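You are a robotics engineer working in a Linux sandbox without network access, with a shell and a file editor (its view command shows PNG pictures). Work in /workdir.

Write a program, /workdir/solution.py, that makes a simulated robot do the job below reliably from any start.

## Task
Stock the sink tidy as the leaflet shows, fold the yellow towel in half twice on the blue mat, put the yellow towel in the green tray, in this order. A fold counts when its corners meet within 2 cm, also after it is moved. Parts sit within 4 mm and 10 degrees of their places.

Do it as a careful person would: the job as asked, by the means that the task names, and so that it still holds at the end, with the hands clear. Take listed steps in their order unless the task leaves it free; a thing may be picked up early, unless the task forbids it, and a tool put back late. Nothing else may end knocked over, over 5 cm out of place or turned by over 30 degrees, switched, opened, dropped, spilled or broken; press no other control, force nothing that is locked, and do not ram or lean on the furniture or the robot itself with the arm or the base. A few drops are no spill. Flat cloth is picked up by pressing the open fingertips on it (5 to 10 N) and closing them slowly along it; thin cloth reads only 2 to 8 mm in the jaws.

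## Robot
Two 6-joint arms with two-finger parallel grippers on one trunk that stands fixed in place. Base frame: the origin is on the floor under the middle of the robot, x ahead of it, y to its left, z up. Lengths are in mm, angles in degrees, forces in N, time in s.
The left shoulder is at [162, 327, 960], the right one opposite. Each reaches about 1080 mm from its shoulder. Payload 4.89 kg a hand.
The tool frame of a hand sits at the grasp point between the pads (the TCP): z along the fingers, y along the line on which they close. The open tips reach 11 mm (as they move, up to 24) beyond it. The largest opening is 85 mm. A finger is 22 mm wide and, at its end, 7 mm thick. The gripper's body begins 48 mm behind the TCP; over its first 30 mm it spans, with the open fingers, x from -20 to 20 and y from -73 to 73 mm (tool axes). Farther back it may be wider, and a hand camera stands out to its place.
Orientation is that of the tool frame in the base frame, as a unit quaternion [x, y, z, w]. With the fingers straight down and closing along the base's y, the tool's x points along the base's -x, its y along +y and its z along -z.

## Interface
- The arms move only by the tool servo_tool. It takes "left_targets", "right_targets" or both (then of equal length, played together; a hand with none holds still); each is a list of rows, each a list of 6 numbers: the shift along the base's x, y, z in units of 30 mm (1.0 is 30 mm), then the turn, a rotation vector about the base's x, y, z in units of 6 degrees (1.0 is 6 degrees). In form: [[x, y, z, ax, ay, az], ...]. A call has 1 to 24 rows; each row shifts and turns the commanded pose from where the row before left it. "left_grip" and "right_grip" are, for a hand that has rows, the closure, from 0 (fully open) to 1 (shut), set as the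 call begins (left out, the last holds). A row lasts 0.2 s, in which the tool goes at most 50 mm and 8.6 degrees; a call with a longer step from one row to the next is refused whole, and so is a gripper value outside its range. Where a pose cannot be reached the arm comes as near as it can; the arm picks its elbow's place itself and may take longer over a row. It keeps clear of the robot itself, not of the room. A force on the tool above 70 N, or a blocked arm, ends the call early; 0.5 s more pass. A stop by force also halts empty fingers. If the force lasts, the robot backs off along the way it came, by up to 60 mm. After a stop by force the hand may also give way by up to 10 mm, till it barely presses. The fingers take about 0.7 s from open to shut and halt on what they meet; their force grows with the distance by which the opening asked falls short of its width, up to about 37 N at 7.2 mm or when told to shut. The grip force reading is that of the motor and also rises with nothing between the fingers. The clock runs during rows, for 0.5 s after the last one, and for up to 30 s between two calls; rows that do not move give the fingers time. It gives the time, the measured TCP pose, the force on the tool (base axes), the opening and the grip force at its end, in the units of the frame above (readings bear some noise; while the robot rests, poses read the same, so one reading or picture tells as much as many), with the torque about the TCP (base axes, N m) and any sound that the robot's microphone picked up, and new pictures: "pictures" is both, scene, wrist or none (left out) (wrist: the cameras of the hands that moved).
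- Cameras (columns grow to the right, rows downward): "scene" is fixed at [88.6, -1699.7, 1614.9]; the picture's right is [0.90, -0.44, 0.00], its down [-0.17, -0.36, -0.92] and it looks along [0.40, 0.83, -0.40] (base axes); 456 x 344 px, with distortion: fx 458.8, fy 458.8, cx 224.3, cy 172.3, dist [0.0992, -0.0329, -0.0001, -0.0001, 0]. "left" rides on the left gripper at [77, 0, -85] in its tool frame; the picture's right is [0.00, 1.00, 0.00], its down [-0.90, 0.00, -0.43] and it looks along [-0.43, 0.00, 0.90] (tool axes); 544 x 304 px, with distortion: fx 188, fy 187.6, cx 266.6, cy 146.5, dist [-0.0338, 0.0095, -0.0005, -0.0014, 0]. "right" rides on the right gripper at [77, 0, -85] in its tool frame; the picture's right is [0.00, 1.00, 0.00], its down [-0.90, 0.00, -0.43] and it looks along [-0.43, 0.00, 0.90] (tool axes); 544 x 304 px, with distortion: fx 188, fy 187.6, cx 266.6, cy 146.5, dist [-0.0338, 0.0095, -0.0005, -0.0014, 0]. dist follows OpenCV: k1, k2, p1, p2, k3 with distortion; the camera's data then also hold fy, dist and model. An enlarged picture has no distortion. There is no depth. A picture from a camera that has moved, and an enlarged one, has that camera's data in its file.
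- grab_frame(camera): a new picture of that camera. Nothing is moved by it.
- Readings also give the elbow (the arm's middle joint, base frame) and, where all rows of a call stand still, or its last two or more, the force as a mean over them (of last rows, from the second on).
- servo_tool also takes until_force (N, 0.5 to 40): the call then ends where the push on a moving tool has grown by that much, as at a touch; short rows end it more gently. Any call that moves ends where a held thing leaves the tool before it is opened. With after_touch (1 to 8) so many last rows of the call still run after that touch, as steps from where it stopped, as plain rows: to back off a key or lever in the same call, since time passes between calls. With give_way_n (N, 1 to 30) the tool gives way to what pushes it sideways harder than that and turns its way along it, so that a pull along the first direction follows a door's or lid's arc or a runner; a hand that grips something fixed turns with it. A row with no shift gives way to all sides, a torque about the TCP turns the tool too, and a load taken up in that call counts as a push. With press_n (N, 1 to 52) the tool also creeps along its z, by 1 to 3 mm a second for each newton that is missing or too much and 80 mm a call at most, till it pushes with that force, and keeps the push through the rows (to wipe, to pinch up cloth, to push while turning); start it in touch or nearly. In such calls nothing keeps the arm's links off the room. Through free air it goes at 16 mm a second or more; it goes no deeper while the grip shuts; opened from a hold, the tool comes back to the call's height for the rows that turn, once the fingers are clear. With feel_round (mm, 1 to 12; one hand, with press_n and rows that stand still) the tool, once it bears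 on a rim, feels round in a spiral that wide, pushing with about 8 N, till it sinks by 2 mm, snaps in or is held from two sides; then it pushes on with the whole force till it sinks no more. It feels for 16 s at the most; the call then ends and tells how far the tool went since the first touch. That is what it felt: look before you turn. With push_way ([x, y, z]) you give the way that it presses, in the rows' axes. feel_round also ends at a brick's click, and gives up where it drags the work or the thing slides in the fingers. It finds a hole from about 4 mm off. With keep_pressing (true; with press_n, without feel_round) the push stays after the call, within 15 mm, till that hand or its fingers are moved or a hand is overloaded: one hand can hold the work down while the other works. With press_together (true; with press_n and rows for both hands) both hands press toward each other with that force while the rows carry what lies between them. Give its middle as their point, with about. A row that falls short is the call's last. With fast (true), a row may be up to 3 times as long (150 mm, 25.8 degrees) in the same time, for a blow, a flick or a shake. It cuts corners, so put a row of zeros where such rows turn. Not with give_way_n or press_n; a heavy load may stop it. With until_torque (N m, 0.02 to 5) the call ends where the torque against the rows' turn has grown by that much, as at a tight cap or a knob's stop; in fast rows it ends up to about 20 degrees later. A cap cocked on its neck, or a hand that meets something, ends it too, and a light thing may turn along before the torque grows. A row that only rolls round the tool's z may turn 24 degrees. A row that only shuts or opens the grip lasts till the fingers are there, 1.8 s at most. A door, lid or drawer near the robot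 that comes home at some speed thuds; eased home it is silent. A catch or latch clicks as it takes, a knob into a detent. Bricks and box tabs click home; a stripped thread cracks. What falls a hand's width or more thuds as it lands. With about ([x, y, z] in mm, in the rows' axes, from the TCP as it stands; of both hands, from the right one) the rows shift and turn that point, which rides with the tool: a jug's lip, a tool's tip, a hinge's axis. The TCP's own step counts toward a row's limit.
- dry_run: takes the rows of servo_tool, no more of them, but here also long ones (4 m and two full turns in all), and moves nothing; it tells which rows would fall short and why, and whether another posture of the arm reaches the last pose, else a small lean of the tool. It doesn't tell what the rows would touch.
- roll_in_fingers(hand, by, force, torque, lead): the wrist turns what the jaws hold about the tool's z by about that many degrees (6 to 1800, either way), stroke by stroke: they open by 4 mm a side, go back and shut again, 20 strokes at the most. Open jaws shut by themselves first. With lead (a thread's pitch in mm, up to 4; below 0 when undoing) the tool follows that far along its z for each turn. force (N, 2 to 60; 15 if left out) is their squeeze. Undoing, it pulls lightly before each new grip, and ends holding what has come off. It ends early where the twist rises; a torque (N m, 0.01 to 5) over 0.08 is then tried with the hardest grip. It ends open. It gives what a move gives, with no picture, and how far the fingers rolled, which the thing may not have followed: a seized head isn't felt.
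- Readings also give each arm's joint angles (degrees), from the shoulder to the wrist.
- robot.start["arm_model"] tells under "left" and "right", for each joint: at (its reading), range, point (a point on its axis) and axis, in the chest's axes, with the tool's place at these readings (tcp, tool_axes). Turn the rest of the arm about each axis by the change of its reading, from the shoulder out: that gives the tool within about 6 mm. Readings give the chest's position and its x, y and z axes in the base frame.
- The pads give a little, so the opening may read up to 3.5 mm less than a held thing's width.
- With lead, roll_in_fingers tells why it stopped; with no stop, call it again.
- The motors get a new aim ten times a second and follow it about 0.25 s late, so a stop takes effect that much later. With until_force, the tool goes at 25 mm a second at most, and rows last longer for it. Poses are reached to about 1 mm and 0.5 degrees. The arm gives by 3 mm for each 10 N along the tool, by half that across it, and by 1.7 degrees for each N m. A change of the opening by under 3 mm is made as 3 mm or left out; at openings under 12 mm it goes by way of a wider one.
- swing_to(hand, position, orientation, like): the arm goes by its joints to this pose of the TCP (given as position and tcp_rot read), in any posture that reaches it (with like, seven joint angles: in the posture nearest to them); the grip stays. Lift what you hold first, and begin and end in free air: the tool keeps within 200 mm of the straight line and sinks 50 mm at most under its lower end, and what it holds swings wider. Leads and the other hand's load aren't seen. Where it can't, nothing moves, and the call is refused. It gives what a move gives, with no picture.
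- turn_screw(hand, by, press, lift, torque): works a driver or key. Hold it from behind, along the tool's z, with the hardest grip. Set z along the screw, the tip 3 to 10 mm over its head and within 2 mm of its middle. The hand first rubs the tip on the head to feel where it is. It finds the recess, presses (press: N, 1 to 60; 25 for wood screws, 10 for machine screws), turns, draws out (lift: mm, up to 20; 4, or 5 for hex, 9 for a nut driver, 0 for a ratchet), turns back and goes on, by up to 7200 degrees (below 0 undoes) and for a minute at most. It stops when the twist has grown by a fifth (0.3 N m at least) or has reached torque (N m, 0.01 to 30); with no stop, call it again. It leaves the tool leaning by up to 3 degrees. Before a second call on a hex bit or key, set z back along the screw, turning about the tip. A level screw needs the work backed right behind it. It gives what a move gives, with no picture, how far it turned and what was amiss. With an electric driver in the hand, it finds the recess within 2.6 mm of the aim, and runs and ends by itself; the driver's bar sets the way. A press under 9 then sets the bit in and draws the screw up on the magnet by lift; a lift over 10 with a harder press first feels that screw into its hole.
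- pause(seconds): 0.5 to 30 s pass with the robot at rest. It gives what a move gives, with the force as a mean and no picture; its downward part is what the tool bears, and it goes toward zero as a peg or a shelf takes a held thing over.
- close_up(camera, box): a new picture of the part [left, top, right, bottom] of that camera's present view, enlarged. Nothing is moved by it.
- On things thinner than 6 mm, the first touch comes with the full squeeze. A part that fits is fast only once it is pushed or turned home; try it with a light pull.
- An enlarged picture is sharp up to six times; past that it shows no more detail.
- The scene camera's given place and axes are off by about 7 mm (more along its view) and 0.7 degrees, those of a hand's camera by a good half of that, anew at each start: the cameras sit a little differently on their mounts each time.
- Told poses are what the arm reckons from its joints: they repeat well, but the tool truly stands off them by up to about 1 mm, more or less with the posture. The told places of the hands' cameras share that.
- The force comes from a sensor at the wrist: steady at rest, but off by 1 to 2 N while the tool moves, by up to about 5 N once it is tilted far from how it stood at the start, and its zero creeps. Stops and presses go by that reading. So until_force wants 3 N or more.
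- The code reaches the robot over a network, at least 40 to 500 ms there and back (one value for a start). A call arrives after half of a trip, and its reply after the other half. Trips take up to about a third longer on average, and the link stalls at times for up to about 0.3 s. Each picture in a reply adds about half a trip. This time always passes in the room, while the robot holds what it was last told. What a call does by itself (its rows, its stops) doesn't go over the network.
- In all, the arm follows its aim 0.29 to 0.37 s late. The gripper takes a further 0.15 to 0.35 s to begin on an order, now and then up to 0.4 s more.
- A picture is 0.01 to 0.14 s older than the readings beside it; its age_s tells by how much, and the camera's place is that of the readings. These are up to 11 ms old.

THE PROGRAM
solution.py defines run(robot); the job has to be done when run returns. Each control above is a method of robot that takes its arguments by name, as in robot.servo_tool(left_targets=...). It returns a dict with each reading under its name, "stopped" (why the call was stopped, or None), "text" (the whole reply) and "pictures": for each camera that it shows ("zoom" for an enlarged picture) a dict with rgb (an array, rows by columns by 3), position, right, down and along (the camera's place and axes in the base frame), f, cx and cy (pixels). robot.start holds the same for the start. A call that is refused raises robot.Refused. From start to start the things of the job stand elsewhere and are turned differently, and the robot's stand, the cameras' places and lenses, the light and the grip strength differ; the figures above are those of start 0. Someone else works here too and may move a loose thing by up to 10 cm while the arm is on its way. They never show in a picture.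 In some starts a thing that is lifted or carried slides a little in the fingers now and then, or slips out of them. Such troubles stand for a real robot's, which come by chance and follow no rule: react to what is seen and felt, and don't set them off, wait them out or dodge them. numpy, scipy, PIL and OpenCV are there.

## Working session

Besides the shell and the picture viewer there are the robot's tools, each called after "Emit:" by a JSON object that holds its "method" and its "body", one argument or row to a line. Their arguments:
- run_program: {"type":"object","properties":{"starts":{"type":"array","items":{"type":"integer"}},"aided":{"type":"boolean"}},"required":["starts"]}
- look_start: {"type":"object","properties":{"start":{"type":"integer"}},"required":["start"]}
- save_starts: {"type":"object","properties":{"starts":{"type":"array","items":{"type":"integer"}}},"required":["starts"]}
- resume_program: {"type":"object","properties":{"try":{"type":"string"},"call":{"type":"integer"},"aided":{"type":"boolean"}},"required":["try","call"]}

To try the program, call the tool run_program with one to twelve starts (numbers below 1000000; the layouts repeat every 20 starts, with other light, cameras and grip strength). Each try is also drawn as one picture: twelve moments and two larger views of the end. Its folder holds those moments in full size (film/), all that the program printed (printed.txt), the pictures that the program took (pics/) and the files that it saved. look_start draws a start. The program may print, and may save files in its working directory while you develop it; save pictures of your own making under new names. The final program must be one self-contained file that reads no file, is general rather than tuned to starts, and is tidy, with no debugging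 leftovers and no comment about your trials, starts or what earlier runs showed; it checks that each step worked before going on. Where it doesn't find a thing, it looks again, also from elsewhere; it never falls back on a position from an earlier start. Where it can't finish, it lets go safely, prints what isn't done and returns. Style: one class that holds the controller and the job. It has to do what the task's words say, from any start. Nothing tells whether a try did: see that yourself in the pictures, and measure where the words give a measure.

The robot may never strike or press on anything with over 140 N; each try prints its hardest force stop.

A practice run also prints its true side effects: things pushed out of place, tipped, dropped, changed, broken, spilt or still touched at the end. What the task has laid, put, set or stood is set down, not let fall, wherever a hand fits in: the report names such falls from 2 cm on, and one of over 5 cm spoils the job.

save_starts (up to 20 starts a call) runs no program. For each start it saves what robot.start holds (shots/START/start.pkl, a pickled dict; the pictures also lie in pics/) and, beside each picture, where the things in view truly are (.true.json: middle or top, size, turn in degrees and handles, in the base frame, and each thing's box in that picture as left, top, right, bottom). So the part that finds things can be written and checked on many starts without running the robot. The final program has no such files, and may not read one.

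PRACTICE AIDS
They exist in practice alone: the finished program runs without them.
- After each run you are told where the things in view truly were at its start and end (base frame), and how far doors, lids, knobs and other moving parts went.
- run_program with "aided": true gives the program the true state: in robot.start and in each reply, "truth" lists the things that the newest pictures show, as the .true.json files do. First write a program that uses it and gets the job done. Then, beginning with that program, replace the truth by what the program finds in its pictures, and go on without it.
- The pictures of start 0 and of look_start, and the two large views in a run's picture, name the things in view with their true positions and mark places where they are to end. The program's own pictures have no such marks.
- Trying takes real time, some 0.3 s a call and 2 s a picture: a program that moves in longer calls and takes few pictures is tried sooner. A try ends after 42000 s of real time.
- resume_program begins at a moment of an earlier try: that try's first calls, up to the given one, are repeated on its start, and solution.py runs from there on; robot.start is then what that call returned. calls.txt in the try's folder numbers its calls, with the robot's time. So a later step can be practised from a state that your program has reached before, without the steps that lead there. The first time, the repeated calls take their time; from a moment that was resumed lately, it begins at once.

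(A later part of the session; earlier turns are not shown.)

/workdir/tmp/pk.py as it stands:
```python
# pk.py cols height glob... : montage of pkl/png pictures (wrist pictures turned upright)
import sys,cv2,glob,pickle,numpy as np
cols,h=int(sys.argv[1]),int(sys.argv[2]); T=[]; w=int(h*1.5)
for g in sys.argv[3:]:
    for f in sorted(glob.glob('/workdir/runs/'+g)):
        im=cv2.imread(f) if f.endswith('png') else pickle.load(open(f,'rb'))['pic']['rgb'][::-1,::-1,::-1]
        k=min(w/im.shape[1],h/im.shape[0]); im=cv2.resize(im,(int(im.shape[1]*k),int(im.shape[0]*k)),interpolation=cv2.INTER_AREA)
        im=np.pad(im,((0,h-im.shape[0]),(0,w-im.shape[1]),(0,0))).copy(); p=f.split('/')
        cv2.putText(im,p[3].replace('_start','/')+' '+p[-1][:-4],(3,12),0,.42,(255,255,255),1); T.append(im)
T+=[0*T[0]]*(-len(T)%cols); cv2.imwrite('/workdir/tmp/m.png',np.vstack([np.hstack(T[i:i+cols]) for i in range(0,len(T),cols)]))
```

```bash
cd /workdir; awk '/SEATED block/{f=1} /FAIL/{print; exit} f' runs/075_start460/log.txt | grep -v 'mount\|calibrate' | cut -c1-190
```

```text
SEATED block True [-0.2, 0.6] [751.0, 793.0] 0 t 104.9
  mv travel 107.0 {'l': [717, 189, 796, 5, 0, 0]} [('l', [21, 110])] ap 419 err [0.4] gap [66.3, 85.1] 
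 pic 021_takel call 67
   part soap [0.2, 0.5, -0.2] merit 1.35
  mv grip 108.4 {'l': [718, 189, 788, 5, 0, 0]} [('l', [34, 225])] ap 429 err [0.4] gap [66.3, 85.1] 
  mv grip 110.1 {'l': [718, 189, 763, 5, 0, 0]} [('l', [18, 226])] ap 429 err [1.0] gap [66.3, 85.1] 
  jaws 41 [(48.1, 20.9)]
TOOK soap (0, 0) 48.1 20.9
   ! 115.0 stopped in row 9 (left hand): the held thing left the tool; the comman []
  mv carry 116.9 {'l': [752, 100, 800, 5, 0, 0]} [('l', [19, 158])] ap 412 err [0.4] gap [41.2, 85.1] 
  jaws 66 [(65.9, 0.1)]
  mv travel 120.6 {'l': [839, 158, 1020, 5, 0, 0]} [('l', [38, 35])] ap 412 err [0.5] gap [85.1, 85.1] 
 pic 023_overviewl call 76
   tidy [-1.5, -1.0, -0.3] score 0.33
   part soap [3.5, -7.4, 0.6] merit 1.44
   lying soap [0.5, -0.4, -0.1] [739, 176, 297] merit 2.01 tilt 90 [744.0, 768.0]
  mv travel 126.4 {'l': [733, 161, 1040, 0, 0, 0]} [('l', [184, 34])] ap 409 err [0.8] gap [85.1, 85.1] 
 pic 024_free_spotl call 78
  mv travel 129.4 {'l': [741, 170, 829, -63, 0, 0]} [('l', [70, 117])] ap 409 err [0.3] gap [65.9, 85.1] 
 pic 025_take_lyingl call 80
   lying soap [0.7, -0.7, -0.1] [739, 175, 477] merit 1.6 tilt 90 [744.0, 768.0]
  mv grip 131.1 {'l': [741, 170, 821, -63, 0, 0]} [('l', [65, 189])] ap 426 err [0.2] gap [65.9, 85.1] 
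  mv grip 134.6 {'l': [741, 170, 754, -63, 0, 0]} [('l', [9, 190])] ap 426 err [0.4] gap [65.9, 85.1] 
  jaws 41 [(48.1, 21.1)]
  mv take_lying 139.3 {'l': [741, 170, 819, -63, 0, 0]} [('l', [9, 191])] ap 426 err [0.9] gap [48.1, 85.1] 
  mv stand_up 143.2 {'l': [679, -29, 815, -180, 0, 0]} [('l', [45, 63])] ap 357 err [1.2] gap [48.1, 85.1] 
  mv lower 145.7 {'l': [679, -29, 772, -180, 0, 0]} [('l', [64, 63])] ap 356 err [0.4] gap [48.1, 85.1] 
  mv lower 148.0 {'l': [679, -29, 748, -180, 0, 0]} [('l', [55, 62])] ap 357 err [1.9] gap [48.1, 85.1] 
  jaws 62 [(61.9, 0.0)]
  mv stand_up 151.1 {'l': [679, -29, 825, -180, 0, 0]} [('l', [55, 63])] ap 357 err [0.8] gap [61.9, 85.1] 
  mv travel 158.1 {'l': [680, -29, 830, 0, 45, 0]} [('l', [92, 63])] ap 316 err [1.1] gap [65.9, 85.1] 
 pic 026_take_lyingl call 92
   lying soap [-8.0, 2.6, 0.1] [678, -27, 360] merit 0.91 tilt 90 [740.0, 764.0]
  mv grip 159.6 {'l': [673, -27, 821, 0, 45, 0]} [('l', [84, 285])] ap 315 err [0.3] gap [65.9, 85.1] 
  mv grip 163.2 {'l': [673, -27, 755, 0, 45, 0]} [('l', [17, 285])] ap 311 err [0.5] gap [65.9, 85.1] 
  jaws 41 [(48.1, 21.4)]
  mv take_lying 167.7 {'l': [673, -27, 820, 0, 45, 0]} [('l', [17, 285])] ap 310 err [0.4] gap [48.1, 85.1] 
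  mv stand_up 172.8 {'l': [673, -27, 844, -180, 45, 0]} [('l', [82, 88])] ap 315 err [0.7] gap [48.1, 85.1] 
  mv stand_up 174.0 {'l': [685, -29, 844, -180, 45, 0]} [('l', [115, 86])] ap 314 err [0.6] gap [48.1, 85.1] 
  mv lower 177.2 {'l': [685, -29, 783, -180, 45, 0]} [('l', [70, 84])] ap 314 err [0.3] gap [48.1, 85.1] 
   ! 179.0 stopped in row 6 (left hand): the force on the tool changed by as much []
  mv lower 179.0 {'l': [685, -29, 759, -180, 45, 0]} [('l', [52, 86])] ap 313 err [14.1] gap [48.1, 85.1] stopped in row 6 (left hand): the force 
  jaws 62 [(61.9, 0.0)]
  mv stand_up 183.1 {'l': [625, -29, 903, -180, 45, 0]} [('l', [65, 86])] ap 304 err [0.2] gap [61.9, 85.1] 
  mv travel 185.3 {'l': [679, -29, 796, -180, 0, 0]} [('l', [24, 63])] ap 306 err [0.2] gap [65.9, 85.1] 
 pic 027_takel call 104
   part soap [1.4, -0.7, 0.5] merit 1.11
  mv travel 187.1 {'l': [689, -30, 796, -178, 0, 0]} [('l', [24, 64])] ap 356 err [0.5] gap [65.9, 85.1] 
 pic 028_takel call 106
   part soap [1.8, -0.6, -0.4] merit 1.14
  mv grip 188.5 {'l': [690, -29, 788, -179, 0, 0]} [('l', [59, 63])] ap 359 err [0.8] gap [65.9, 85.1] 
  mv grip 190.3 {'l': [690, -29, 763, -179, 0, 0]} [('l', [56, 63])] ap 359 err [0.3] gap [65.9, 85.1] 
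  jaws 41 [(48.1, 21.6)]
TOOK soap (-180, 0) 48.1 21.6
  mv carry 197.6 {'l': [752, 99, 800, -175, 0, 0]} [('l', [32, 43])] ap 359 err [1.1] gap [48.1, 85.1] 
 pic 029_putl call 111
   socket soap [-3.6, 1.8, -0.3] 0.26
  mv insert 198.6 {'l': [749, 101, 800, -175, 0, 0]} [('l', [32, 43])] ap 412 err [0.6] gap [48.1, 85.1] 
  mv lower 199.7 {'l': [749, 101, 792, -175, 0, 0]} [('l', [30, 43])] ap 412 err [0.7] gap [48.1, 85.1] 
   ! 201.0 stopped in row 4 (left hand): the force on the tool changed by as much []
  mv lower 201.0 {'l': [749, 101, 768, -175, 0, 0]} [('l', [9, 43])] ap 412 err [20.5] gap [48.1, 85.1] stopped in row 4 (left hand): the force 
  mv insert 202.1 {'l': [747, 101, 795, -175, 0, 0]} [('l', [29, 42])] ap 412 err [0.7] gap [48.1, 85.1] 
  mv lower 203.1 {'l': [747, 101, 792, -175, 0, 0]} [('l', [32, 43])] ap 412 err [0.5] gap [48.1, 85.1] 
   ! 204.5 stopped in row 4 (left hand): the force on the tool changed by as much []
  mv lower 204.5 {'l': [747, 101, 768, -175, 0, 0]} [('l', [9, 43])] ap 412 err [20.3] gap [48.1, 85.1] stopped in row 4 (left hand): the force 
  mv insert 205.6 {'l': [748, 100, 794, -175, 0, 0]} [('l', [29, 43])] ap 411 err [0.5] gap [48.1, 85.1] 
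  mv lower 206.6 {'l': [748, 100, 792, -175, 0, 0]} [('l', [31, 43])] ap 412 err [0.9] gap [48.1, 85.1] 
   ! 207.9 stopped in row 4 (left hand): the force on the tool changed by as much []
  mv lower 207.9 {'l': [748, 100, 768, -175, 0, 0]} [('l', [9, 43])] ap 412 err [20.4] gap [48.1, 85.1] stopped in row 4 (left hand): the force 
  mv insert 209.0 {'l': [750, 100, 794, -175, 0, 0]} [('l', [29, 43])] ap 411 err [0.5] gap [48.1, 85.1] 
  mv lower 210.0 {'l': [750, 100, 792, -175, 0, 0]} [('l', [29, 42])] ap 412 err [0.4] gap [48.1, 85.1] 
   ! 211.3 stopped in row 4 (left hand): the force on the tool changed by as much []
  mv lower 211.3 {'l': [750, 100, 768, -175, 0, 0]} [('l', [9, 43])] ap 411 err [20.3] gap [48.1, 85.1] stopped in row 4 (left hand): the force 
  mv insert 212.4 {'l': [751, 102, 794, -175, 0, 0]} [('l', [28, 43])] ap 411 err [0.6] gap [48.1, 85.1] 
  mv lower 213.3 {'l': [751, 102, 792, -175, 0, 0]} [('l', [29, 43])] ap 412 err [0.7] gap [48.1, 85.1] 
   ! 214.8 stopped in row 4 (left hand): the force on the tool changed by as much []
  mv lower 214.8 {'l': [751, 102, 768, -175, 0, 0]} [('l', [9, 42])] ap 412 err [20.3] gap [48.1, 85.1] stopped in row 4 (left hand): the force 
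  mv insert 215.9 {'l': [750, 103, 794, -175, 0, 0]} [('l', [27, 42])] ap 412 err [0.3] gap [48.1, 85.1] 
  mv lower 216.8 {'l': [750, 103, 792, -175, 0, 0]} [('l', [29, 43])] ap 413 err [0.0] gap [48.1, 85.1] 
   ! 218.3 stopped in row 4 (left hand): the force on the tool changed by as much []
  mv lower 218.3 {'l': [750, 103, 768, -175, 0, 0]} [('l', [9, 42])] ap 412 err [20.2] gap [48.1, 85.1] stopped in row 4 (left hand): the force 
  mv insert 219.5 {'l': [748, 103, 794, -175, 0, 0]} [('l', [28, 42])] ap 412 err [0.3] gap [48.1, 85.1] 
  mv lower 220.4 {'l': [748, 103, 792, -175, 0, 0]} [('l', [31, 43])] ap 412 err [0.9] gap [48.1, 85.1] 
   ! 221.7 stopped in row 4 (left hand): the force on the tool changed by as much []
  mv lower 221.7 {'l': [748, 103, 768, -175, 0, 0]} [('l', [9, 43])] ap 412 err [20.3] gap [48.1, 85.1] stopped in row 4 (left hand): the force 
  mv insert 222.8 {'l': [747, 100, 794, -175, 0, 0]} [('l', [29, 43])] ap 411 err [0.5] gap [48.1, 85.1] 
  mv lower 223.8 {'l': [747, 100, 792, -175, 0, 0]} [('l', [32, 44])] ap 411 err [0.7] gap [48.1, 85.1] 
   ! 225.1 stopped in row 4 (left hand): the force on the tool changed by as much []
  mv lower 225.1 {'l': [747, 100, 768, -175, 0, 0]} [('l', [9, 43])] ap 412 err [20.1] gap [48.1, 85.1] stopped in row 4 (left hand): the force 
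  mv insert 226.2 {'l': [749, 98, 794, -175, 0, 0]} [('l', [29, 43])] ap 411 err [1.2] gap [48.1, 85.1] 
  mv lower 227.2 {'l': [749, 98, 792, -175, 0, 0]} [('l', [30, 44])] ap 411 err [1.1] gap [48.1, 85.1] 
   ! 228.5 stopped in row 4 (left hand): the force on the tool changed by as much []
  mv lower 228.5 {'l': [749, 98, 768, -175, 0, 0]} [('l', [9, 43])] ap 411 err [20.1] gap [48.1, 85.1] stopped in row 4 (left hand): the force 
  mv insert 229.6 {'l': [752, 100, 794, -175, 0, 0]} [('l', [28, 43])] ap 412 err [0.7] gap [48.1, 85.1] 
  mv lower 230.6 {'l': [752, 100, 792, -175, 0, 0]} [('l', [28, 43])] ap 412 err [0.3] gap [48.1, 85.1] 
   ! 231.9 stopped in row 4 (left hand): the force on the tool changed by as much []
  mv lower 231.9 {'l': [752, 100, 768, -175, 0, 0]} [('l', [9, 43])] ap 412 err [20.1] gap [48.1, 85.1] stopped in row 4 (left hand): the force 
  mv insert 233.1 {'l': [751, 103, 794, -175, 0, 0]} [('l', [26, 43])] ap 412 err [0.3] gap [48.1, 85.1] 
  mv lower 234.0 {'l': [751, 103, 792, -175, 0, 0]} [('l', [28, 43])] ap 413 err [0.5] gap [48.1, 85.1] 
   ! 235.3 stopped in row 4 (left hand): the force on the tool changed by as much []
  mv lower 235.3 {'l': [751, 103, 768, -175, 0, 0]} [('l', [9, 42])] ap 413 err [20.3] gap [48.1, 85.1] stopped in row 4 (left hand): the force 
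  mv insert 236.4 {'l': [749, 104, 794, -175, 0, 0]} [('l', [26, 42])] ap 413 err [0.7] gap [48.1, 85.1] 
  mv lower 237.4 {'l': [749, 104, 792, -175, 0, 0]} [('l', [30, 42])] ap 413 err [0.4] gap [48.1, 85.1] 
   ! 238.7 stopped in row 4 (left hand): the force on the tool changed by as much []
  mv lower 238.7 {'l': [749, 104, 768, -175, 0, 0]} [('l', [9, 42])] ap 412 err [20.2] gap [48.1, 85.1] stopped in row 4 (left hand): the force 
  mv insert 239.8 {'l': [746, 103, 794, -175, 0, 0]} [('l', [29, 43])] ap 412 err [0.4] gap [48.1, 85.1] 
  mv lower 240.8 {'l': [746, 103, 792, -175, 0, 0]} [('l', [32, 43])] ap 412 err [0.4] gap [48.1, 85.1] 
   ! 242.0 stopped in row 4 (left hand): the force on the tool changed by as much []
  mv lower 242.0 {'l': [746, 103, 768, -175, 0, 0]} [('l', [9, 42])] ap 413 err [20.2] gap [48.1, 85.1] stopped in row 4 (left hand): the force 
  mv insert 243.2 {'l': [746, 101, 794, -175, 0, 0]} [('l', [29, 43])] ap 412 err [0.5] gap [48.1, 85.1] 
  mv lower 244.1 {'l': [746, 101, 792, -175, 0, 0]} [('l', [33, 43])] ap 412 err [0.6] gap [48.1, 85.1] 
   ! 245.5 stopped in row 4 (left hand): the force on the tool changed by as much []
  mv lower 245.5 {'l': [746, 101, 768, -175, 0, 0]} [('l', [9, 43])] ap 411 err [20.0] gap [48.1, 85.1] stopped in row 4 (left hand): the force 
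  mv insert 246.7 {'l': [748, 98, 794, -175, 0, 0]} [('l', [29, 44])] ap 411 err [0.6] gap [48.1, 85.1] 
  mv lower 247.6 {'l': [748, 98, 792, -175, 0, 0]} [('l', [32, 43])] ap 411 err [0.7] gap [48.1, 85.1] 
   ! 248.8 stopped in row 3 (left hand): the force on the tool changed by as much []
  mv lower 248.8 {'l': [748, 98, 768, -175, 0, 0]} [('l', [9, 44])] ap 411 err [24.5] gap [48.1, 85.1] stopped in row 3 (left hand): the force 
  mv insert 249.9 {'l': [751, 99, 799, -175, 0, 0]} [('l', [32, 44])] ap 411 err [0.8] gap [48.1, 85.1] 
  mv lower 250.9 {'l': [751, 99, 792, -175, 0, 0]} [('l', [29, 44])] ap 412 err [0.7] gap [48.1, 85.1] 
   ! 252.0 stopped in row 3 (left hand): the force on the tool changed by as much []
  mv lower 252.0 {'l': [751, 99, 768, -175, 0, 0]} [('l', [9, 44])] ap 411 err [24.3] gap [48.1, 85.1] stopped in row 3 (left hand): the force 
  mv insert 253.2 {'l': [752, 102, 798, -175, 0, 0]} [('l', [29, 43])] ap 411 err [0.3] gap [48.1, 85.1] 
  mv lower 254.2 {'l': [752, 102, 792, -175, 0, 0]} [('l', [27, 42])] ap 413 err [0.4] gap [48.1, 85.1] 
   ! 255.3 stopped in row 3 (left hand): the force on the tool changed by as much []
  mv lower 255.3 {'l': [752, 102, 768, -175, 0, 0]} [('l', [9, 43])] ap 412 err [24.4] gap [48.1, 85.1] stopped in row 3 (left hand): the force 
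  mv insert 256.4 {'l': [751, 104, 798, -175, 0, 0]} [('l', [27, 42])] ap 412 err [0.8] gap [48.1, 85.1] 
  mv lower 257.4 {'l': [751, 104, 792, -175, 0, 0]} [('l', [29, 42])] ap 413 err [0.2] gap [48.1, 85.1] 
   ! 258.5 stopped in row 3 (left hand): the force on the tool changed by as much []
  mv lower 258.5 {'l': [751, 104, 768, -175, 0, 0]} [('l', [9, 42])] ap 413 err [24.0] gap [48.1, 85.1] stopped in row 3 (left hand): the force 
  mv insert 259.7 {'l': [747, 104, 798, -175, 0, 0]} [('l', [29, 42])] ap 413 err [0.6] gap [48.1, 85.1] 
  mv lower 260.7 {'l': [747, 104, 792, -175, 0, 0]} [('l', [32, 43])] ap 412 err [0.8] gap [48.1, 85.1] 
   ! 261.9 stopped in row 3 (left hand): the force on the tool changed by as much []
  mv lower 261.9 {'l': [747, 104, 768, -175, 0, 0]} [('l', [9, 43])] ap 413 err [24.2] gap [48.1, 85.1] stopped in row 3 (left hand): the force 
  mv carry 266.0 {'l': [690, -29, 804, -179, 0, 0]} [('l', [32, 43])] ap 359 err [0.7] gap [48.1, 85.1] 
  mv lower 267.7 {'l': [690, -29, 781, -179, 0, 0]} [('l', [66, 63])] ap 359 err [0.5] gap [48.1, 85.1] 
   ! 269.7 stopped in row 7 (left hand): the force on the tool changed by as much []
  mv lower 269.7 {'l': [690, -29, 757, -179, 0, 0]} [('l', [54, 63])] ap 359 err [10.0] gap [48.1, 85.1] stopped in row 7 (left hand): the force 
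  jaws 58 [(58.0, 0.1)]
  mv leave 272.4 {'l': [690, -30, 802, -180, 0, 0]} [('l', [59, 63])] ap 358 err [0.5] gap [58.0, 85.1] 
  jaws 66 [(65.9, 0.1)]
  mv travel 279.3 {'l': [839, 158, 1020, 5, 0, 0]} [('l', [67, 35])] ap 358 err [0.8] gap [85.1, 85.1] 
 pic 031_overviewl call 177
   tidy [-1.2, -1.3, -0.2] score 0.33
   part soap [350.5, 103.2, -27.3] merit 0.59
   lying soap [70.3, 124.1, 5.4] [746, 99, 5] merit 0.97 tilt 0 [740.0, 780.0]
  mv travel 284.9 {'l': [733, 161, 1040, 0, 0, 0]} [('l', [184, 36])] ap 409 err [0.3] gap [85.1, 85.1] 
 pic 032_free_spotl call 179
  mv travel 290.7 {'l': [752, 99, 829, -175, 0, 0]} [('l', [55, 45])] ap 409 err [1.2] gap [65.9, 85.1] 
 pic 033_take_lyingl call 181
   lying soap [79.2, 118.4, 5.0] [756, 94, 5] merit 0.81 tilt 0 [740.0, 780.0]
  mv grip 292.1 {'l': [762, 94, 821, -175, 0, 0]} [('l', [42, 45])] ap 411 err [0.6] gap [65.9, 85.1] 
   ! 296.0 stopped in row 14 (left hand): the force on the tool changed by as muc []
  mv grip 296.0 {'l': [762, 94, 754, -175, 0, 0]} [('l', [-5, 45])] ap 411 err [4.1] gap [66.3, 85.1] stopped in row 14 (left hand): the force
  mv grip 297.0 {'l': [761, 94, 761, -175, 0, 0]} [('l', [-1, 46])] ap 412 err [1.4] gap [65.9, 85.1] 
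  jaws 41 [(42.0, 1.9)]
  jaws 66 [(66.3, 0.0)]
  mv travel 307.2 {'l': [839, 158, 1020, 5, 0, 0]} [('l', [7, 35])] ap 411 err [2.6] gap [85.1, 85.1] 
 pic 035_overviewl call 189
   tidy [-1.5, -1.4, -0.7] score 0.34
   part soap [358.5, 109.8, 54.9] merit 0.44
   lying soap [73.3, 131.4, 5.7] [746, 107, 6] merit 0.94 tilt 0 [740.0, 780.0]
  mv travel 313.2 {'l': [733, 161, 1040, 0, 0, 0]} [('l', [181, 36])] ap 409 err [0.5] gap [85.1, 85.1] 
 pic 036_free_spotl call 191
  mv travel 319.1 {'l': [752, 108, 829, -174, 0, 0]} [('l', [53, 44])] ap 409 err [0.9] gap [66.3, 85.1] 
 pic 037_take_lyingl call 193
   lying soap [82.2, 124.0, 6.0] [756, 101, 6] merit 0.74 tilt 0 [740.0, 780.0]
  mv grip 320.8 {'l': [762, 102, 820, -174, 0, 0]} [('l', [42, 45])] ap 413 err [0.7] gap [66.3, 85.1] 
  mv grip 324.4 {'l': [762, 102, 754, -174, 0, 0]} [('l', [-5, 46])] ap 412 err [0.8] gap [66.3, 85.1] 
  jaws 41 [(57.6, 21.4)]
   ! 327.9 stopped in row 2 (left hand): the force on the tool changed by as much []
  mv stock_tidy 327.9 {'l': [761, 101, 744, -174, 0, 0]} [('l', [-15, 45])] ap 415 err [9.4] gap [57.6, 85.1] stopped in row 2 (left hand): the force 
  jaws 66 [(66.3, 0.2)]
  mv travel 335.3 {'l': [839, 158, 1020, 5, 0, 0]} [('l', [1, 35])] ap 414 err [1.2] gap [85.1, 85.1] 
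 pic 039_overviewl call 201
   tidy [-1.4, -1.7, -0.3] score 0.33
   part soap [358.3, 95.9, -43.1] merit 0.45
   lying soap [71.0, 125.2, 4.6] [747, 100, 5] merit 1.05 tilt 0 [740.0, 780.0]
  mv travel 342.1 {'l': [733, 161, 1040, 0, 0, 0]} [('l', [183, 36])] ap 409 err [0.3] gap [85.1, 85.1] 
 pic 040_free_spotl call 203
  mv travel 348.0 {'l': [753, 100, 829, -175, 0, 0]} [('l', [54, 43])] ap 409 err [1.1] gap [66.3, 85.1] 
 pic 041_take_lyingl call 205
   lying soap [81.8, 119.4, 4.7] [758, 95, 185] merit 0.83 tilt 0 [740.0, 780.0]
  mv grip 349.6 {'l': [764, 96, 821, -175, 0, 0]} [('l', [41, 42])] ap 412 err [0.4] gap [66.3, 85.1] 
  mv grip 353.2 {'l': [764, 96, 754, -175, 0, 0]} [('l', [-5, 44])] ap 411 err [3.2] gap [67.6, 85.1] 
  jaws 41 [(44.1, 5.3)]
   ! 357.1 stopped in row 4 (left hand): the held thing left the tool; the comman []
  mv take_lying 358.6 {'l': [764, 96, 819, -175, 0, 0]} [('l', [4, 44])] ap 412 err [0.9] gap [41.6, 85.1] 
  mv stand_up 363.9 {'l': [679, -139, 815, 0, 0, 0]} [('l', [39, 43])] ap 317 err [0.7] gap [41.6, 85.1] 
  mv lower 366.4 {'l': [679, -139, 772, 0, 0, 0]} [('l', [87, 84])] ap 316 err [0.8] gap [41.6, 85.1] 
  mv lower 368.9 {'l': [679, -139, 748, 0, 0, 0]} [('l', [63, 89])] ap 315 err [0.6] gap [41.6, 85.1] 
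  jaws 62 [(62.3, 0.1)]
  mv stand_up 372.0 {'l': [679, -139, 825, 0, 0, 0]} [('l', [63, 82])] ap 316 err [0.3] gap [62.3, 85.1] 
  mv travel 374.6 {'l': [680, -139, 830, 0, 45, 0]} [('l', [92, 80])] ap 247 err [0.6] gap [66.3, 85.1] 
 pic 042_take_lyingl call 217
   lying soap [7.4, -127.0, 72.2] [708, -157, 432] merit -0.09 tilt 0 [740.0, 780.0]
  mv grip 376.3 {'l': [680, -139, 822, 0, 45, 0]} [('l', [85, 202])] ap 250 err [0.4] gap [66.3, 85.1] 
  mv grip 379.8 {'l': [680, -139, 755, 0, 45, 0]} [('l', [17, 198])] ap 265 err [0.2] gap [66.3, 85.1] 
  jaws 41 [(41.6, 0.1)]
  jaws 66 [(66.3, 0.1)]
  mv travel 386.9 {'l': [839, 158, 1020, 5, 0, 0]} [('l', [17, 35])] ap 266 err [0.8] gap [85.1, 85.1] 
 pic 044_overviewl call 224
   tidy [-0.9, -1.5, -0.6] score 0.36
   part soap [88.9, 94.3, -39.9] merit 0.68
   lying soap [90.9, 137.6, -84.1] [763, 115, 276] merit 1.01 tilt 0 [740.0, 780.0]
  mv travel 393.2 {'l': [733, 161, 1040, 0, 0, 0]} [('l', [184, 37])] ap 409 err [0.7] gap [85.1, 85.1] 
 pic 045_free_spotl call 226
  mv travel 396.9 {'l': [764, 109, 829, -84, 0, 0]} [('l', [43, 117])] ap 409 err [1.1] gap [66.3, 85.1] 
 pic 046_take_lyingl call 228
   lying soap [77.9, 131.5, 5.4] [751, 108, 365] merit 0.73 tilt 0 [740.0, 780.0]
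  mv grip 398.5 {'l': [764, 109, 821, -84, 0, 0]} [('l', [35, 145])] ap 415 err [0.6] gap [66.3, 85.1] 
   ! 401.2 stopped in row 11 (left hand): the force on the tool changed by as muc []
  mv grip 401.2 {'l': [764, 109, 754, -84, 0, 0]} [('l', [-9, 147])] ap 415 err [28.9] gap [66.3, 85.1] stopped in row 11 (left hand): the force
  mv grip 402.2 {'l': [764, 109, 786, -84, 0, 0]} [('l', [-3, 153])] ap 416 err [0.8] gap [66.3, 85.1] 
  jaws 66 [(66.3, 0.0)]
FAIL RuntimeError('the soap is not in the tidy') Traceback (most recent call last):
```

```bash
cd /workdir; sed -n '110,370p' src/sight.py; grep -h TOOK runs/07[015]_start*/log.txt | awk '{print $2,$3,$4}' | sort | uniq -c
```

```text
        def put(points, tries):
            seen = rot.apply(points) + tcp - picture["position"] - rot.apply(tries[:, :3])[:, None]
            return picture["position"] + seen - np.radians(tries[:, 3, None, None]) * np.cross(picture["along"], seen)

        roughs = [self.snap(picture, outline, put, np.zeros(4), (span, span, span, 0))[0] for span in (3, 6, 11)]
        fits = [self.snap(picture, outline, put, rough, (2, 2, 2, 1)) for rough in roughs]
        self.mounts[hand] = max(self.mounts[hand], *fits, key=lambda mount: mount[1] - np.linalg.norm(mount[0]) / 200)

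    def look(self, hand, points=None, raw=False):
        """A picture of that hand's camera, enlarged to show the points, with the camera's true place."""
        rot, tcp = self.tool(hand)
        if points is None:
            picture = self.robot.grab_frame(camera=hand)["pictures"][hand]
        else:
            lens = self.robot.start["pictures"][hand]
            then = Rot.from_quat(self.robot.start[hand + "_tcp_rot"]) * rot.inv()
            pixels = self.project(lens, then.apply(np.asarray(points) - tcp) + self.robot.start[hand + "_position"])
            limit = lens["rgb"].shape[1::-1]
            low = np.clip(pixels.min(0) - 4, 0, np.subtract(limit, 30))
            high = np.clip(pixels.max(0) + 4, low + 30, limit)
            picture = self.robot.close_up(camera=hand, box=[int(v) for v in (*low, *high)])["pictures"]["zoom"]
        mount = np.zeros(4) if raw else self.mounts[hand][0]
        roll = Rot.from_rotvec(np.multiply(picture["along"], mount[3]), degrees=True)
        picture = dict(picture, position=picture["position"] + rot.apply(mount[:3]), hand=hand,
                       right=roll.apply(picture["right"]), down=roll.apply(picture["down"]),
                       clear=np.ones(picture["rgb"].shape[:2], np.float32))
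        half = self.state[hand + "_finger_gap"] / 2
        tip = TIP + 1 - 13 * (half / 42.5) ** 2
        finger = [(12, half - 1, half + 8, tip), (14, half - 1, half + 19, tip - 12), (22, half - 1, half + 45, -45)]
        for side, levels in () if raw else ((1, finger), (-1, finger), (1, [(25, -85, 85, -38), (25, -85, 85, -65)])):
            corners = [(i * x, side * y, z) for x, *ys, z in levels for y in ys for i in (1, -1)]
            self.hide(picture, rot.apply(corners) + tcp)
        return picture

    def hide(self, picture, corners):
        """Marks the part of a picture that a body with these corners covers."""
        cv2.fillConvexPoly(picture["clear"], cv2.convexHull(self.project(picture, corners).astype(np.int32)), 0.0)

    @staticmethod
    def shares(rgb):
        """For each colour's name, how surely each pixel has it."""
        def features(colour):
            level = np.log(np.asarray(colour, np.float32) + 10)
            return np.stack([1.5 * (level[..., 0] - level[..., 1]), level[..., 2] - level[..., 1], 0.25 * level.mean(-1)], -1)

        seen = features(cv2.GaussianBlur(rgb, (0, 0), 0.8))
        off = np.array([np.min([((seen - features(c)) ** 2).sum(-1) for c in shades], 0) for shades in COLOURS.values()])
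        weights = np.exp(-(off - off.min(0)) / 0.008)
        return dict(zip(COLOURS, (weights / weights.sum(0)).astype(np.float32)))

    def tint(self, picture, names):
        if "shares" not in picture:
            picture["shares"] = self.shares(picture["rgb"] * self.gains[picture["hand"]])
        return picture["clear"] * sum(picture["shares"][name] for name in names)

    def balance(self, picture):
        """Takes a camera's colour cast from how it shows the open fingers, and then more finely from the mat."""
        def match(colour, pixels, most):
            gains = colour / np.median(pixels.reshape(-1, 3) + 0.1, 0)
            self.gains[picture["hand"]] = np.clip(gains / gains.mean(), 1 - most, 1 + most).astype(np.float32)
            picture.pop("shares", None)

        if picture["hand"] not in self.gains:
            rot, tcp = self.tool(picture["hand"])
            pads = [rot.apply([(11.4, side * 45.7, z) for z in range(-20, 5)]) + tcp for side in (1, -1)]
            match(FINGER, self.sample(picture["rgb"], self.project(picture, pads)), 0.035)
        mat = picture["rgb"][self.tint(picture, ["mat"]) > 0.8]
        if len(mat) > 5000:
            match(COLOURS["mat"][0], mat, 0.08)

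    @staticmethod
    def ring(z, radius, ratio=None, middle=0.0):
        """The corners of a level circle, or of a rectangle that lies across the x axis."""
        if ratio:
            return np.array([(middle + i * ratio * radius, j * radius, z) for i, j in ((1, 1), (1, -1), (-1, -1), (-1, 1), (1, 1))])
        angles = np.linspace(0, 2 * np.pi, 25)
        return np.c_[middle + radius * np.cos(angles), radius * np.sin(angles), z + 0 * angles]

    def search(self, picture, colours, inside, outside, near, reach, turns, least=1.0):
        """Places [x, y, yaw] on the mat about `near`, with their scores and the best first, where points `inside`
        show the colours and those `outside` don't. The share `least` of them should be in view."""
        layers = np.dstack([cv2.GaussianBlur(self.tint(picture, colours), (0, 0), 1.5), picture["clear"]])
        steps = np.arange(-reach, reach + 1, 4.0)
        tries = near + np.stack(np.meshgrid(steps, steps, turns), -1).reshape(-1, 3)
        tries = tries[(np.abs((tries[:, :2] - self.origin) @ np.c_[self.back, self.aside] - (205, 0)) < (215, 490)).all(1)]
        a, b = (np.vstack([self.sample(layers, self.project(picture, self.placed(points, some))).mean(1)
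                           for some in np.array_split(tries, len(turns))]) for points in (inside, outside))
        scores = a[:, 0] / np.maximum(a[:, 1], least) - b[:, 0] / np.maximum(b[:, 1], 0.2)
        while True:
            best = tries[np.argmax(scores)]
            yield best, scores.max()
            scores[np.linalg.norm((tries - best)[:, :2], axis=1) < 7 + reach / 10] = -1

    def part_outline(self, name, eye, sunk):
        """Those edges of a part that are seen from `eye`, both in the part's own frame. It may stand so deep in a socket."""
        ratio, profile = PARTS[name][1:3]
        strokes = [self.ring(z, r, ratio) for z, r in profile]
        if ratio:
            strokes += list(np.stack(strokes, 1)[:4])
        else:
            across = self.unit([eye[1], -eye[0], 0])
            strokes += [[side * r * across + [0, 0, z] for z, r in profile] for side in (1, -1)]
        points, ways = self.lines(*strokes, pitch=2.5)
        x, y, z = (points + np.linspace(0.004, 0.6, 120)[:, None, None] * (eye - points)).transpose(2, 0, 1)
        out = np.maximum(np.abs(x) / ratio, np.abs(y)) if ratio else np.hypot(x, y)
        hidden = (out < np.interp(z, *np.transpose(profile), left=-1, right=-1) - 0.3) | (z < sunk) & (out > self.extent(name)[1] / 2 + 1)
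        return points[~hidden.any(0)], ways[~hidden.any(0)]

    @staticmethod
    def extent(name):
        """A part's thickness, width and height."""
        ratio, profile = PARTS[name][1:3]
        wide = 2 * max(r for _, r in profile)
        return wide * (ratio or 1), wide, profile[-1][0]

    def fit_part(self, picture, name, starts, stance, shift, turn, sunk=-np.inf):
        """The best merit and place that fitting a part's edges gives from these scored places. Its own points are first
        rotated by `stance` and shifted; `turn` tells whether its yaw is to be fitted."""
        fits = []
        for place, score in starts:
            for span in (8, 2):
                eye = Rot.from_euler("z", -place[2], degrees=True).apply(picture["position"] - [*place[:2], 0])
                points, ways = map(stance.apply, self.part_outline(name, stance.inv().apply(eye - shift), sunk))
                place, contrast = self.snap(picture, (points + shift, ways), self.placed, place, (span, span, 1.5 * span * turn))
            fits.append((score + 2 * contrast, place))
        return max(fits, key=lambda fit: fit[0])

    def find_upright(self, picture, name, near, reach, foot=FOOT):
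        """The merit and the place [x, y, yaw] of a part that stands."""
        colours, ratio, profile = PARTS[name][:3]
        wide = self.extent(name)[1] / 2
        top = max(z for z, r in profile if r == wide)
        levels = (12, 78) if name == "bottle" else (top,)
        inside = np.vstack([self.ring(foot + z, wide * k, ratio)[:-1:1 if ratio else 3] for z in levels for k in (0.5, 0.85)])
        outside = self.lines(self.ring(foot + top, wide + 9, ratio), pitch=6)[0][::1 if ratio else 2]
        toward = (picture["position"][:2] - near[:2]) @ np.c_[self.heading(near[2]), self.heading(near[2] + 90)]
        outside[outside[:, :2] @ toward > 0, 2] = foot
        starts = self.search(picture, colours, inside, outside, near, reach, np.arange(-80, 91, 10) if ratio and reach > 20 else [0])
        sunk = FOOT + PARTS[name][6] - SEAT if foot == SEAT else -np.inf
        return self.fit_part(picture, name, itertools.islice(starts, 4), Rot.identity(), foot * UP, bool(ratio), sunk)

    def find_lying(self, picture, name, near, reach):
        """The merit and the place [x, y, bearing of its top] of a part that lies on its side."""
        (thick, wide, high), (colours, ratio, profile) = self.extent(name), PARTS[name][:3]
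        shares = {"bottle": (0.06, 0.2, 0.58, 0.7), "brush": (0.45, 0.7, 0.9), "block": (0.1, 0.4, 0.7)}.get(name, (0.15, 0.5, 0.85))
        inside = np.array([((share - 0.5) * high, k * np.interp(share * high, *np.transpose(profile)), FOOT + thick * (1 if ratio else 0.6))
                           for share in shares for k in (-0.75, 0, 0.75)])
        outside = self.lines(self.ring(FOOT + thick / 2, wide / 2 + 10, (high + 20) / (wide + 20)), pitch=14)[0]
        found = self.search(picture, ["blue"] if name == "block" else colours, inside, outside, near, reach, np.arange(0, 360, 15))
        starts = [(place + [*self.heading(place[2]) * inside[:, 0].mean() * turn / 90, turn], score)
                  for place, score in itertools.islice(found, 3) for turn in (0, 90 if name == "soap" else 180)]
        return self.fit_part(picture, name, starts, Rot.from_euler("y", 90, degrees=True), [-high / 2, 0, FOOT + thick / 2], True)

    def tidy_outline(self):
        strokes = [self.ring(FOOT + 5, 34, 141 / 34)]
        for _, ratio, profile, _, _, middle, rim, _ in PARTS.values():
            wide = max(r for _, r in profile)
            for extra in (1.4, 4.7):
                strokes.append(self.ring(FOOT + rim, wide + extra, ratio and (wide * ratio + extra) / (wide + extra), middle))
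        return self.lines(*strokes, pitch=3)

    def find_tidy(self, picture, near):
        """The place [x, y, yaw] of the tidy, with its x towards the bottle's socket, or None."""
        inside = np.array([(x, y, FOOT + 5) for x in np.linspace(-132, 132, 12) for y in (-28, 28)])
        outside = self.lines(self.ring(FOOT + 5, 42, 3.55), pitch=24)[0]
        place, score = next(self.search(picture, ("white", "glare"), inside, outside, near, 150, np.arange(-88, 90, 4), 0.8))
        outline = self.tidy_outline()
        along, across, turn = (a.reshape(-1, 1) for a in np.meshgrid(np.arange(-110, 111, 2), np.arange(-6, 7, 2), [-1.5, 0, 1.5]))
        shifts = np.c_[along * self.heading(place[2]) + across * self.heading(place[2] + 90), turn]
        fits = []
        for flip in (0, 180):
            tries = place + shifts + [0, 0, flip]
            rough = tries[np.argmax(self.contrast(picture, outline, self.placed, tries, 1.2))]
            fits.append(self.snap(picture, outline, self.placed, rough, (3, 3, 1.5)))
        place, contrast = max(fits, key=lambda fit: fit[1])
        return place if score > 0.3 and contrast > 0.15 else None

    def view(self, hand, spot, height, yaw, gap=85.0):
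        """Points a hand's camera at a spot on the table, with the fingertips about so high above it."""
        leans = np.arange(-24.0, 60, 4)[:, None] * self.unit(np.subtract(spot[:2], [60, 420 * SIDE[hand]]))
        poses = np.c_[np.tile([*spot[:2], TABLE + height, yaw], (len(leans), 1)), leans]
        rots = self.rotation(poses)
        eye, ray = rots.apply([77, 0, -109]), rots.apply([-0.258, 0, 0.966])
        poses[:, :2] -= eye[:, :2] + ray[:, :2] * ((height + eye[:, 2]) / np.maximum(-ray[:, 2], 0.3))[:, None]
        free, slack = self.room(hand, poses, gap)
        other = np.tile(self.where(OTHER[hand]), (len(poses), 1))
        apart = self.apart(*((poses, other) if hand == "left" else (other, poses)), gap)
        cost = np.degrees(np.arccos(-ray[:, 2])) + np.linalg.norm(leans, axis=1)
        cost += 4 * np.maximum(0, 20 - np.min([free, slack, apart], 0))
        self.travel(hand, poses[np.argmin(cost)], gap)

    def survey(self):
        """Looks over the table from high up and maps its colours. Finds the mat and the two trays on it."""
        cell, corner = 4.0, np.array([100.0, -1100.0])
        grid = np.dstack([*np.meshgrid(np.arange(330) * cell + corner[0], np.arange(520) * cell + corner[1]),
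                          np.full((520, 330), TABLE)])
        names = (["mat"], ["green", "moss"], ["brown", "pink"])
        total, weight = np.zeros((*grid.shape[:2], len(names) + 1)), np.zeros((*grid.shape[:2], 1))
        self.move({hand: [np.r_[self.where(hand)[:2], 1120, self.where(hand)[3:]]] for hand in HANDS}, gap=85)
        for count, (x, y, lean) in enumerate(((530, -50, -10), (660, -50, 18), (640, 200, 10), (640, -300, 10))):
            self.move({hand: [self.pose((x, y + 250 * SIDE[hand]), 1130, 0, (lean, 0))] for hand in HANDS}, rest=1)
            for hand in HANDS:
                if count == 0:
                    self.calibrate(hand)
                picture = self.look(hand)
                self.balance(picture)
                layers = np.dstack([self.tint(picture, colours) for colours in names] + [picture["rgb"].mean(-1, np.float32)])
                pixels = self.project(picture, grid)
                share = (self.sample(picture["clear"], pixels) / np.linalg.norm((grid - picture["position"]) / 500, axis=-1) ** 4)[..., None]
                seen = self.sample(layers, pixels)
                seen[..., 1] = np.minimum(seen[..., 1], self.sample(layers, self.project(picture, grid + 26 * UP))[..., 1])
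                total += share * seen
                weight += share
            mat, green, brown, light = np.moveaxis(total / np.maximum(weight, 1e-9), -1, 0)
            box = self.patch(self.within_mat(mat > 0.5, grid), grid, 1500, join=True)
            if count == 0 or box is None:
                continue
            middle, angle, (long, wide) = box
            along, across = self.heading(angle), self.heading(angle + 90)
            u, v = (grid[..., :2] - middle) @ along, (grid[..., :2] - middle) @ across
            on_mat = (np.abs(u) < long / 2 + 10) & (np.abs(v) < wide / 2 + 10)
            trays = [self.patch(cv2.dilate(colour * on_mat, np.ones((2, 2))) > 0.5, grid, 500) for colour in (green, brown)]
            if all(trays):
                break
        else:
            raise Trouble("the mat with its two trays was not found")
        beyond = [light[(np.abs(u) < long / 2) & (np.abs(side * v - wide / 2 - 130) < 80) & (weight[..., 0] > 0)] for side in (1, -1)]
        side = middle @ across if abs(middle @ across) > 400 else np.median(beyond[0]) - np.median(beyond[1])
        self.back = across * np.sign(side)
        self.aside = self.left_of(self.back)
        self.near = "right" if self.back[1] > 0.5 else "left"
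        self.origin = middle - self.back * wide / 2
        for k, (depth, height) in enumerate(((425, 60), (450, 120), (480, 190), (510, 270))):
            self.blocks[k] = (self.origin + self.back * (depth + 150), self.bearing(self.back), (300, 1200), TABLE + height)
        self.blocks["green tray"] = (*trays[0], TABLE + 28)
        self.blocks["brown tray"] = (*trays[1], TABLE + 12)

    def within_mat(self, mask, grid):
        """That part of a map's mask which a frame of the mat's size holds most of."""
        edges, best = np.arange(-1800, 1800, 4.0), np.zeros_like(mask)
        for angle in range(180):
            inside = mask
            for way, size in ((self.heading(angle + 90), 488), (self.heading(angle), 980)):
                run = grid[..., :2] @ way
                start = edges[np.convolve(np.histogram(run[inside], edges)[0], np.ones(size // 4), "valid").argmax()]
                inside = inside & (run >= start) & (run < start + size)
            best = inside if inside.sum() > best.sum() else best
        return best

    @staticmethod
    def patch(mask, grid, least, join=False):
        """The rectangle (middle, direction, size) round a map's largest patch, or round all that are large."""
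        mask = cv2.morphologyEx(mask.astype(np.uint8), cv2.MORPH_OPEN, np.ones((3, 3)))
        _, labels, stats, _ = cv2.connectedComponentsWithStats(mask)
        areas = np.r_[0, stats[1:, cv2.CC_STAT_AREA]]
        if areas.max() < least:
            return None
        chosen = areas >= (areas.max() / 20 if join else areas.max())
        middle, size, angle = cv2.minAreaRect(grid[chosen[labels]][:, :2].astype(np.float32))
        return np.array(middle), angle + 90 * (size[1] > size[0]), (max(size), min(size))
     38 block (0, 0)
      8 bottle (0, 0)
      5 bottle (0, 12)
      7 bottle (0, 18)
      4 bottle (0, 24)
     12 bottle (0, 6)
      1 brush (-30, 6)
     29 brush (0, 0)
      7 brush (0, 6)
      1 soap (-180, 0)
     37 soap (0, 0)
     36 stopper (0, 0)
```

```bash
cd /workdir; python3 tmp/pk.py 6 250 '075_start471/0[345]*.png' '075_start472/0[456]*.png' '075_start475/0[456]*.png'; sed -n '/PEEK landed/,$p' runs/075_start472/log.txt | grep -E 'SHEET|QUAD|PEEK|mv shove' | cut -c1-170
```

```text
PEEK landed [[12, -158, 9], [9, -144, 0], [6, -146, 2], [14, -159, 8]] 0.27
SHEET find_quad [[12, -158, 9], [9, -144, 0], [6, -146, 2], [14, -159, 8]] 0.27 d12,d03 4 2 spread 18 t 452.4 call 200
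QUAD jut_out [[182, 26, 2], [214, -128, 5], [-29, -18, 4], [7, -165, 5]]
  mv shove 457.6 {'r': [805, -221, 738, -90, -6, 0]} [('r', [29, 122])] ap 444 err [0.9] gap [27.7, 70.3] 
  mv shove 461.1 {'r': [741, -216, 738, -90, -6, 0]} [('r', [26, 126])] ap 441 err [2.2] gap [27.7, 70.8] 
  mv shove 463.0 {'r': [745, -216, 808, -90, -6, 0]} [('r', [40, 174])] ap 438 err [1.3] gap [27.7, 70.3] 
SHEET find_quad [[-5, -153, 9], [-7, -139, 0], [-10, -141, 2], [-2, -154, 8]] 0.27 d12,d03 4 3 spread 18 t 465.4 call 206
QUAD jut_out [[170, 26, 3], [194, -127, 3], [-41, -11, 4], [-11, -159, 3]]
  mv shove 470.7 {'r': [784, -198, 738, -90, -6, 0]} [('r', [46, 134])] ap 439 err [0.8] gap [27.7, 70.0] 
  mv shove 474.0 {'r': [729, -206, 738, -90, -6, 0]} [('r', [45, 140])] ap 437 err [1.9] gap [27.7, 70.8] 
  mv shove 475.9 {'r': [733, -206, 808, -90, -6, 0]} [('r', [47, 183])] ap 435 err [1.9] gap [27.7, 70.3] 
SHEET find_quad [[-13, -151, 9], [-15, -136, 0], [-18, -139, 2], [-11, -152, 8]] 0.27 d12,d03 5 2 spread 18 t 478.2 call 212
QUAD jut_out [[166, 24, 3], [187, -128, 3], [-45, -8, 5], [-18, -157, 4]]
  mv shove 483.6 {'r': [775, -188, 738, -90, -6, 0]} [('r', [49, 138])] ap 436 err [0.7] gap [27.7, 70.0] 
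  mv shove 486.9 {'r': [717, -188, 738, -90, -6, 0]} [('r', [49, 146])] ap 433 err [2.5] gap [27.7, 70.8] 
  mv shove 488.9 {'r': [721, -188, 808, -90, -6, 0]} [('r', [47, 189])] ap 430 err [1.7] gap [27.7, 70.3] 
SHEET find_quad [[-13, -151, 9], [-15, -136, 0], [-18, -139, 2], [-11, -152, 8]] 0.26 d12,d03 5 2 spread 18 t 491.1 call 218
QUAD jut_out [[167, 23, 3], [181, -135, 6], [-44, -7, 5], [-20, -155, 4]]
  mv shove 496.5 {'r': [770, -184, 738, -90, -6, 0]} [('r', [49, 144])] ap 435 err [0.4] gap [27.7, 70.0] 
  mv shove 499.9 {'r': [705, -170, 738, -90, -6, 0]} [('r', [49, 149])] ap 428 err [2.2] gap [27.7, 70.8] 
  mv shove 501.9 {'r': [709, -170, 808, -90, -6, 0]} [('r', [47, 194])] ap 426 err [2.0] gap [27.7, 70.3] 
SHEET find_quad [[-12, -153, 9], [-15, -138, 0], [-18, -141, 2], [-9, -153, 8]] 0.26 d12,d03 5 3 spread 18 t 504.2 call 224
QUAD jut_out [[153, 31, 12], [181, -113, 11], [-55, -13, 4], [-17, -160, 3]]
  mv shove 509.4 {'r': [762, -147, 738, -90, -6, 0]} [('r', [49, 140])] ap 426 err [0.3] gap [27.7, 70.3] 
  mv shove 513.1 {'r': [693, -173, 738, -90, -6, 0]} [('r', [48, 145])] ap 428 err [2.6] gap [27.7, 70.8] 
  mv shove 515.0 {'r': [697, -173, 808, -90, -6, 0]} [('r', [47, 206])] ap 425 err [1.6] gap [27.7, 70.0] 
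PEEK layoff [[-40, -154, 1], [-37, -140, -10], [-39, -142, -10], [-37, -155, 1]] 0.25
```

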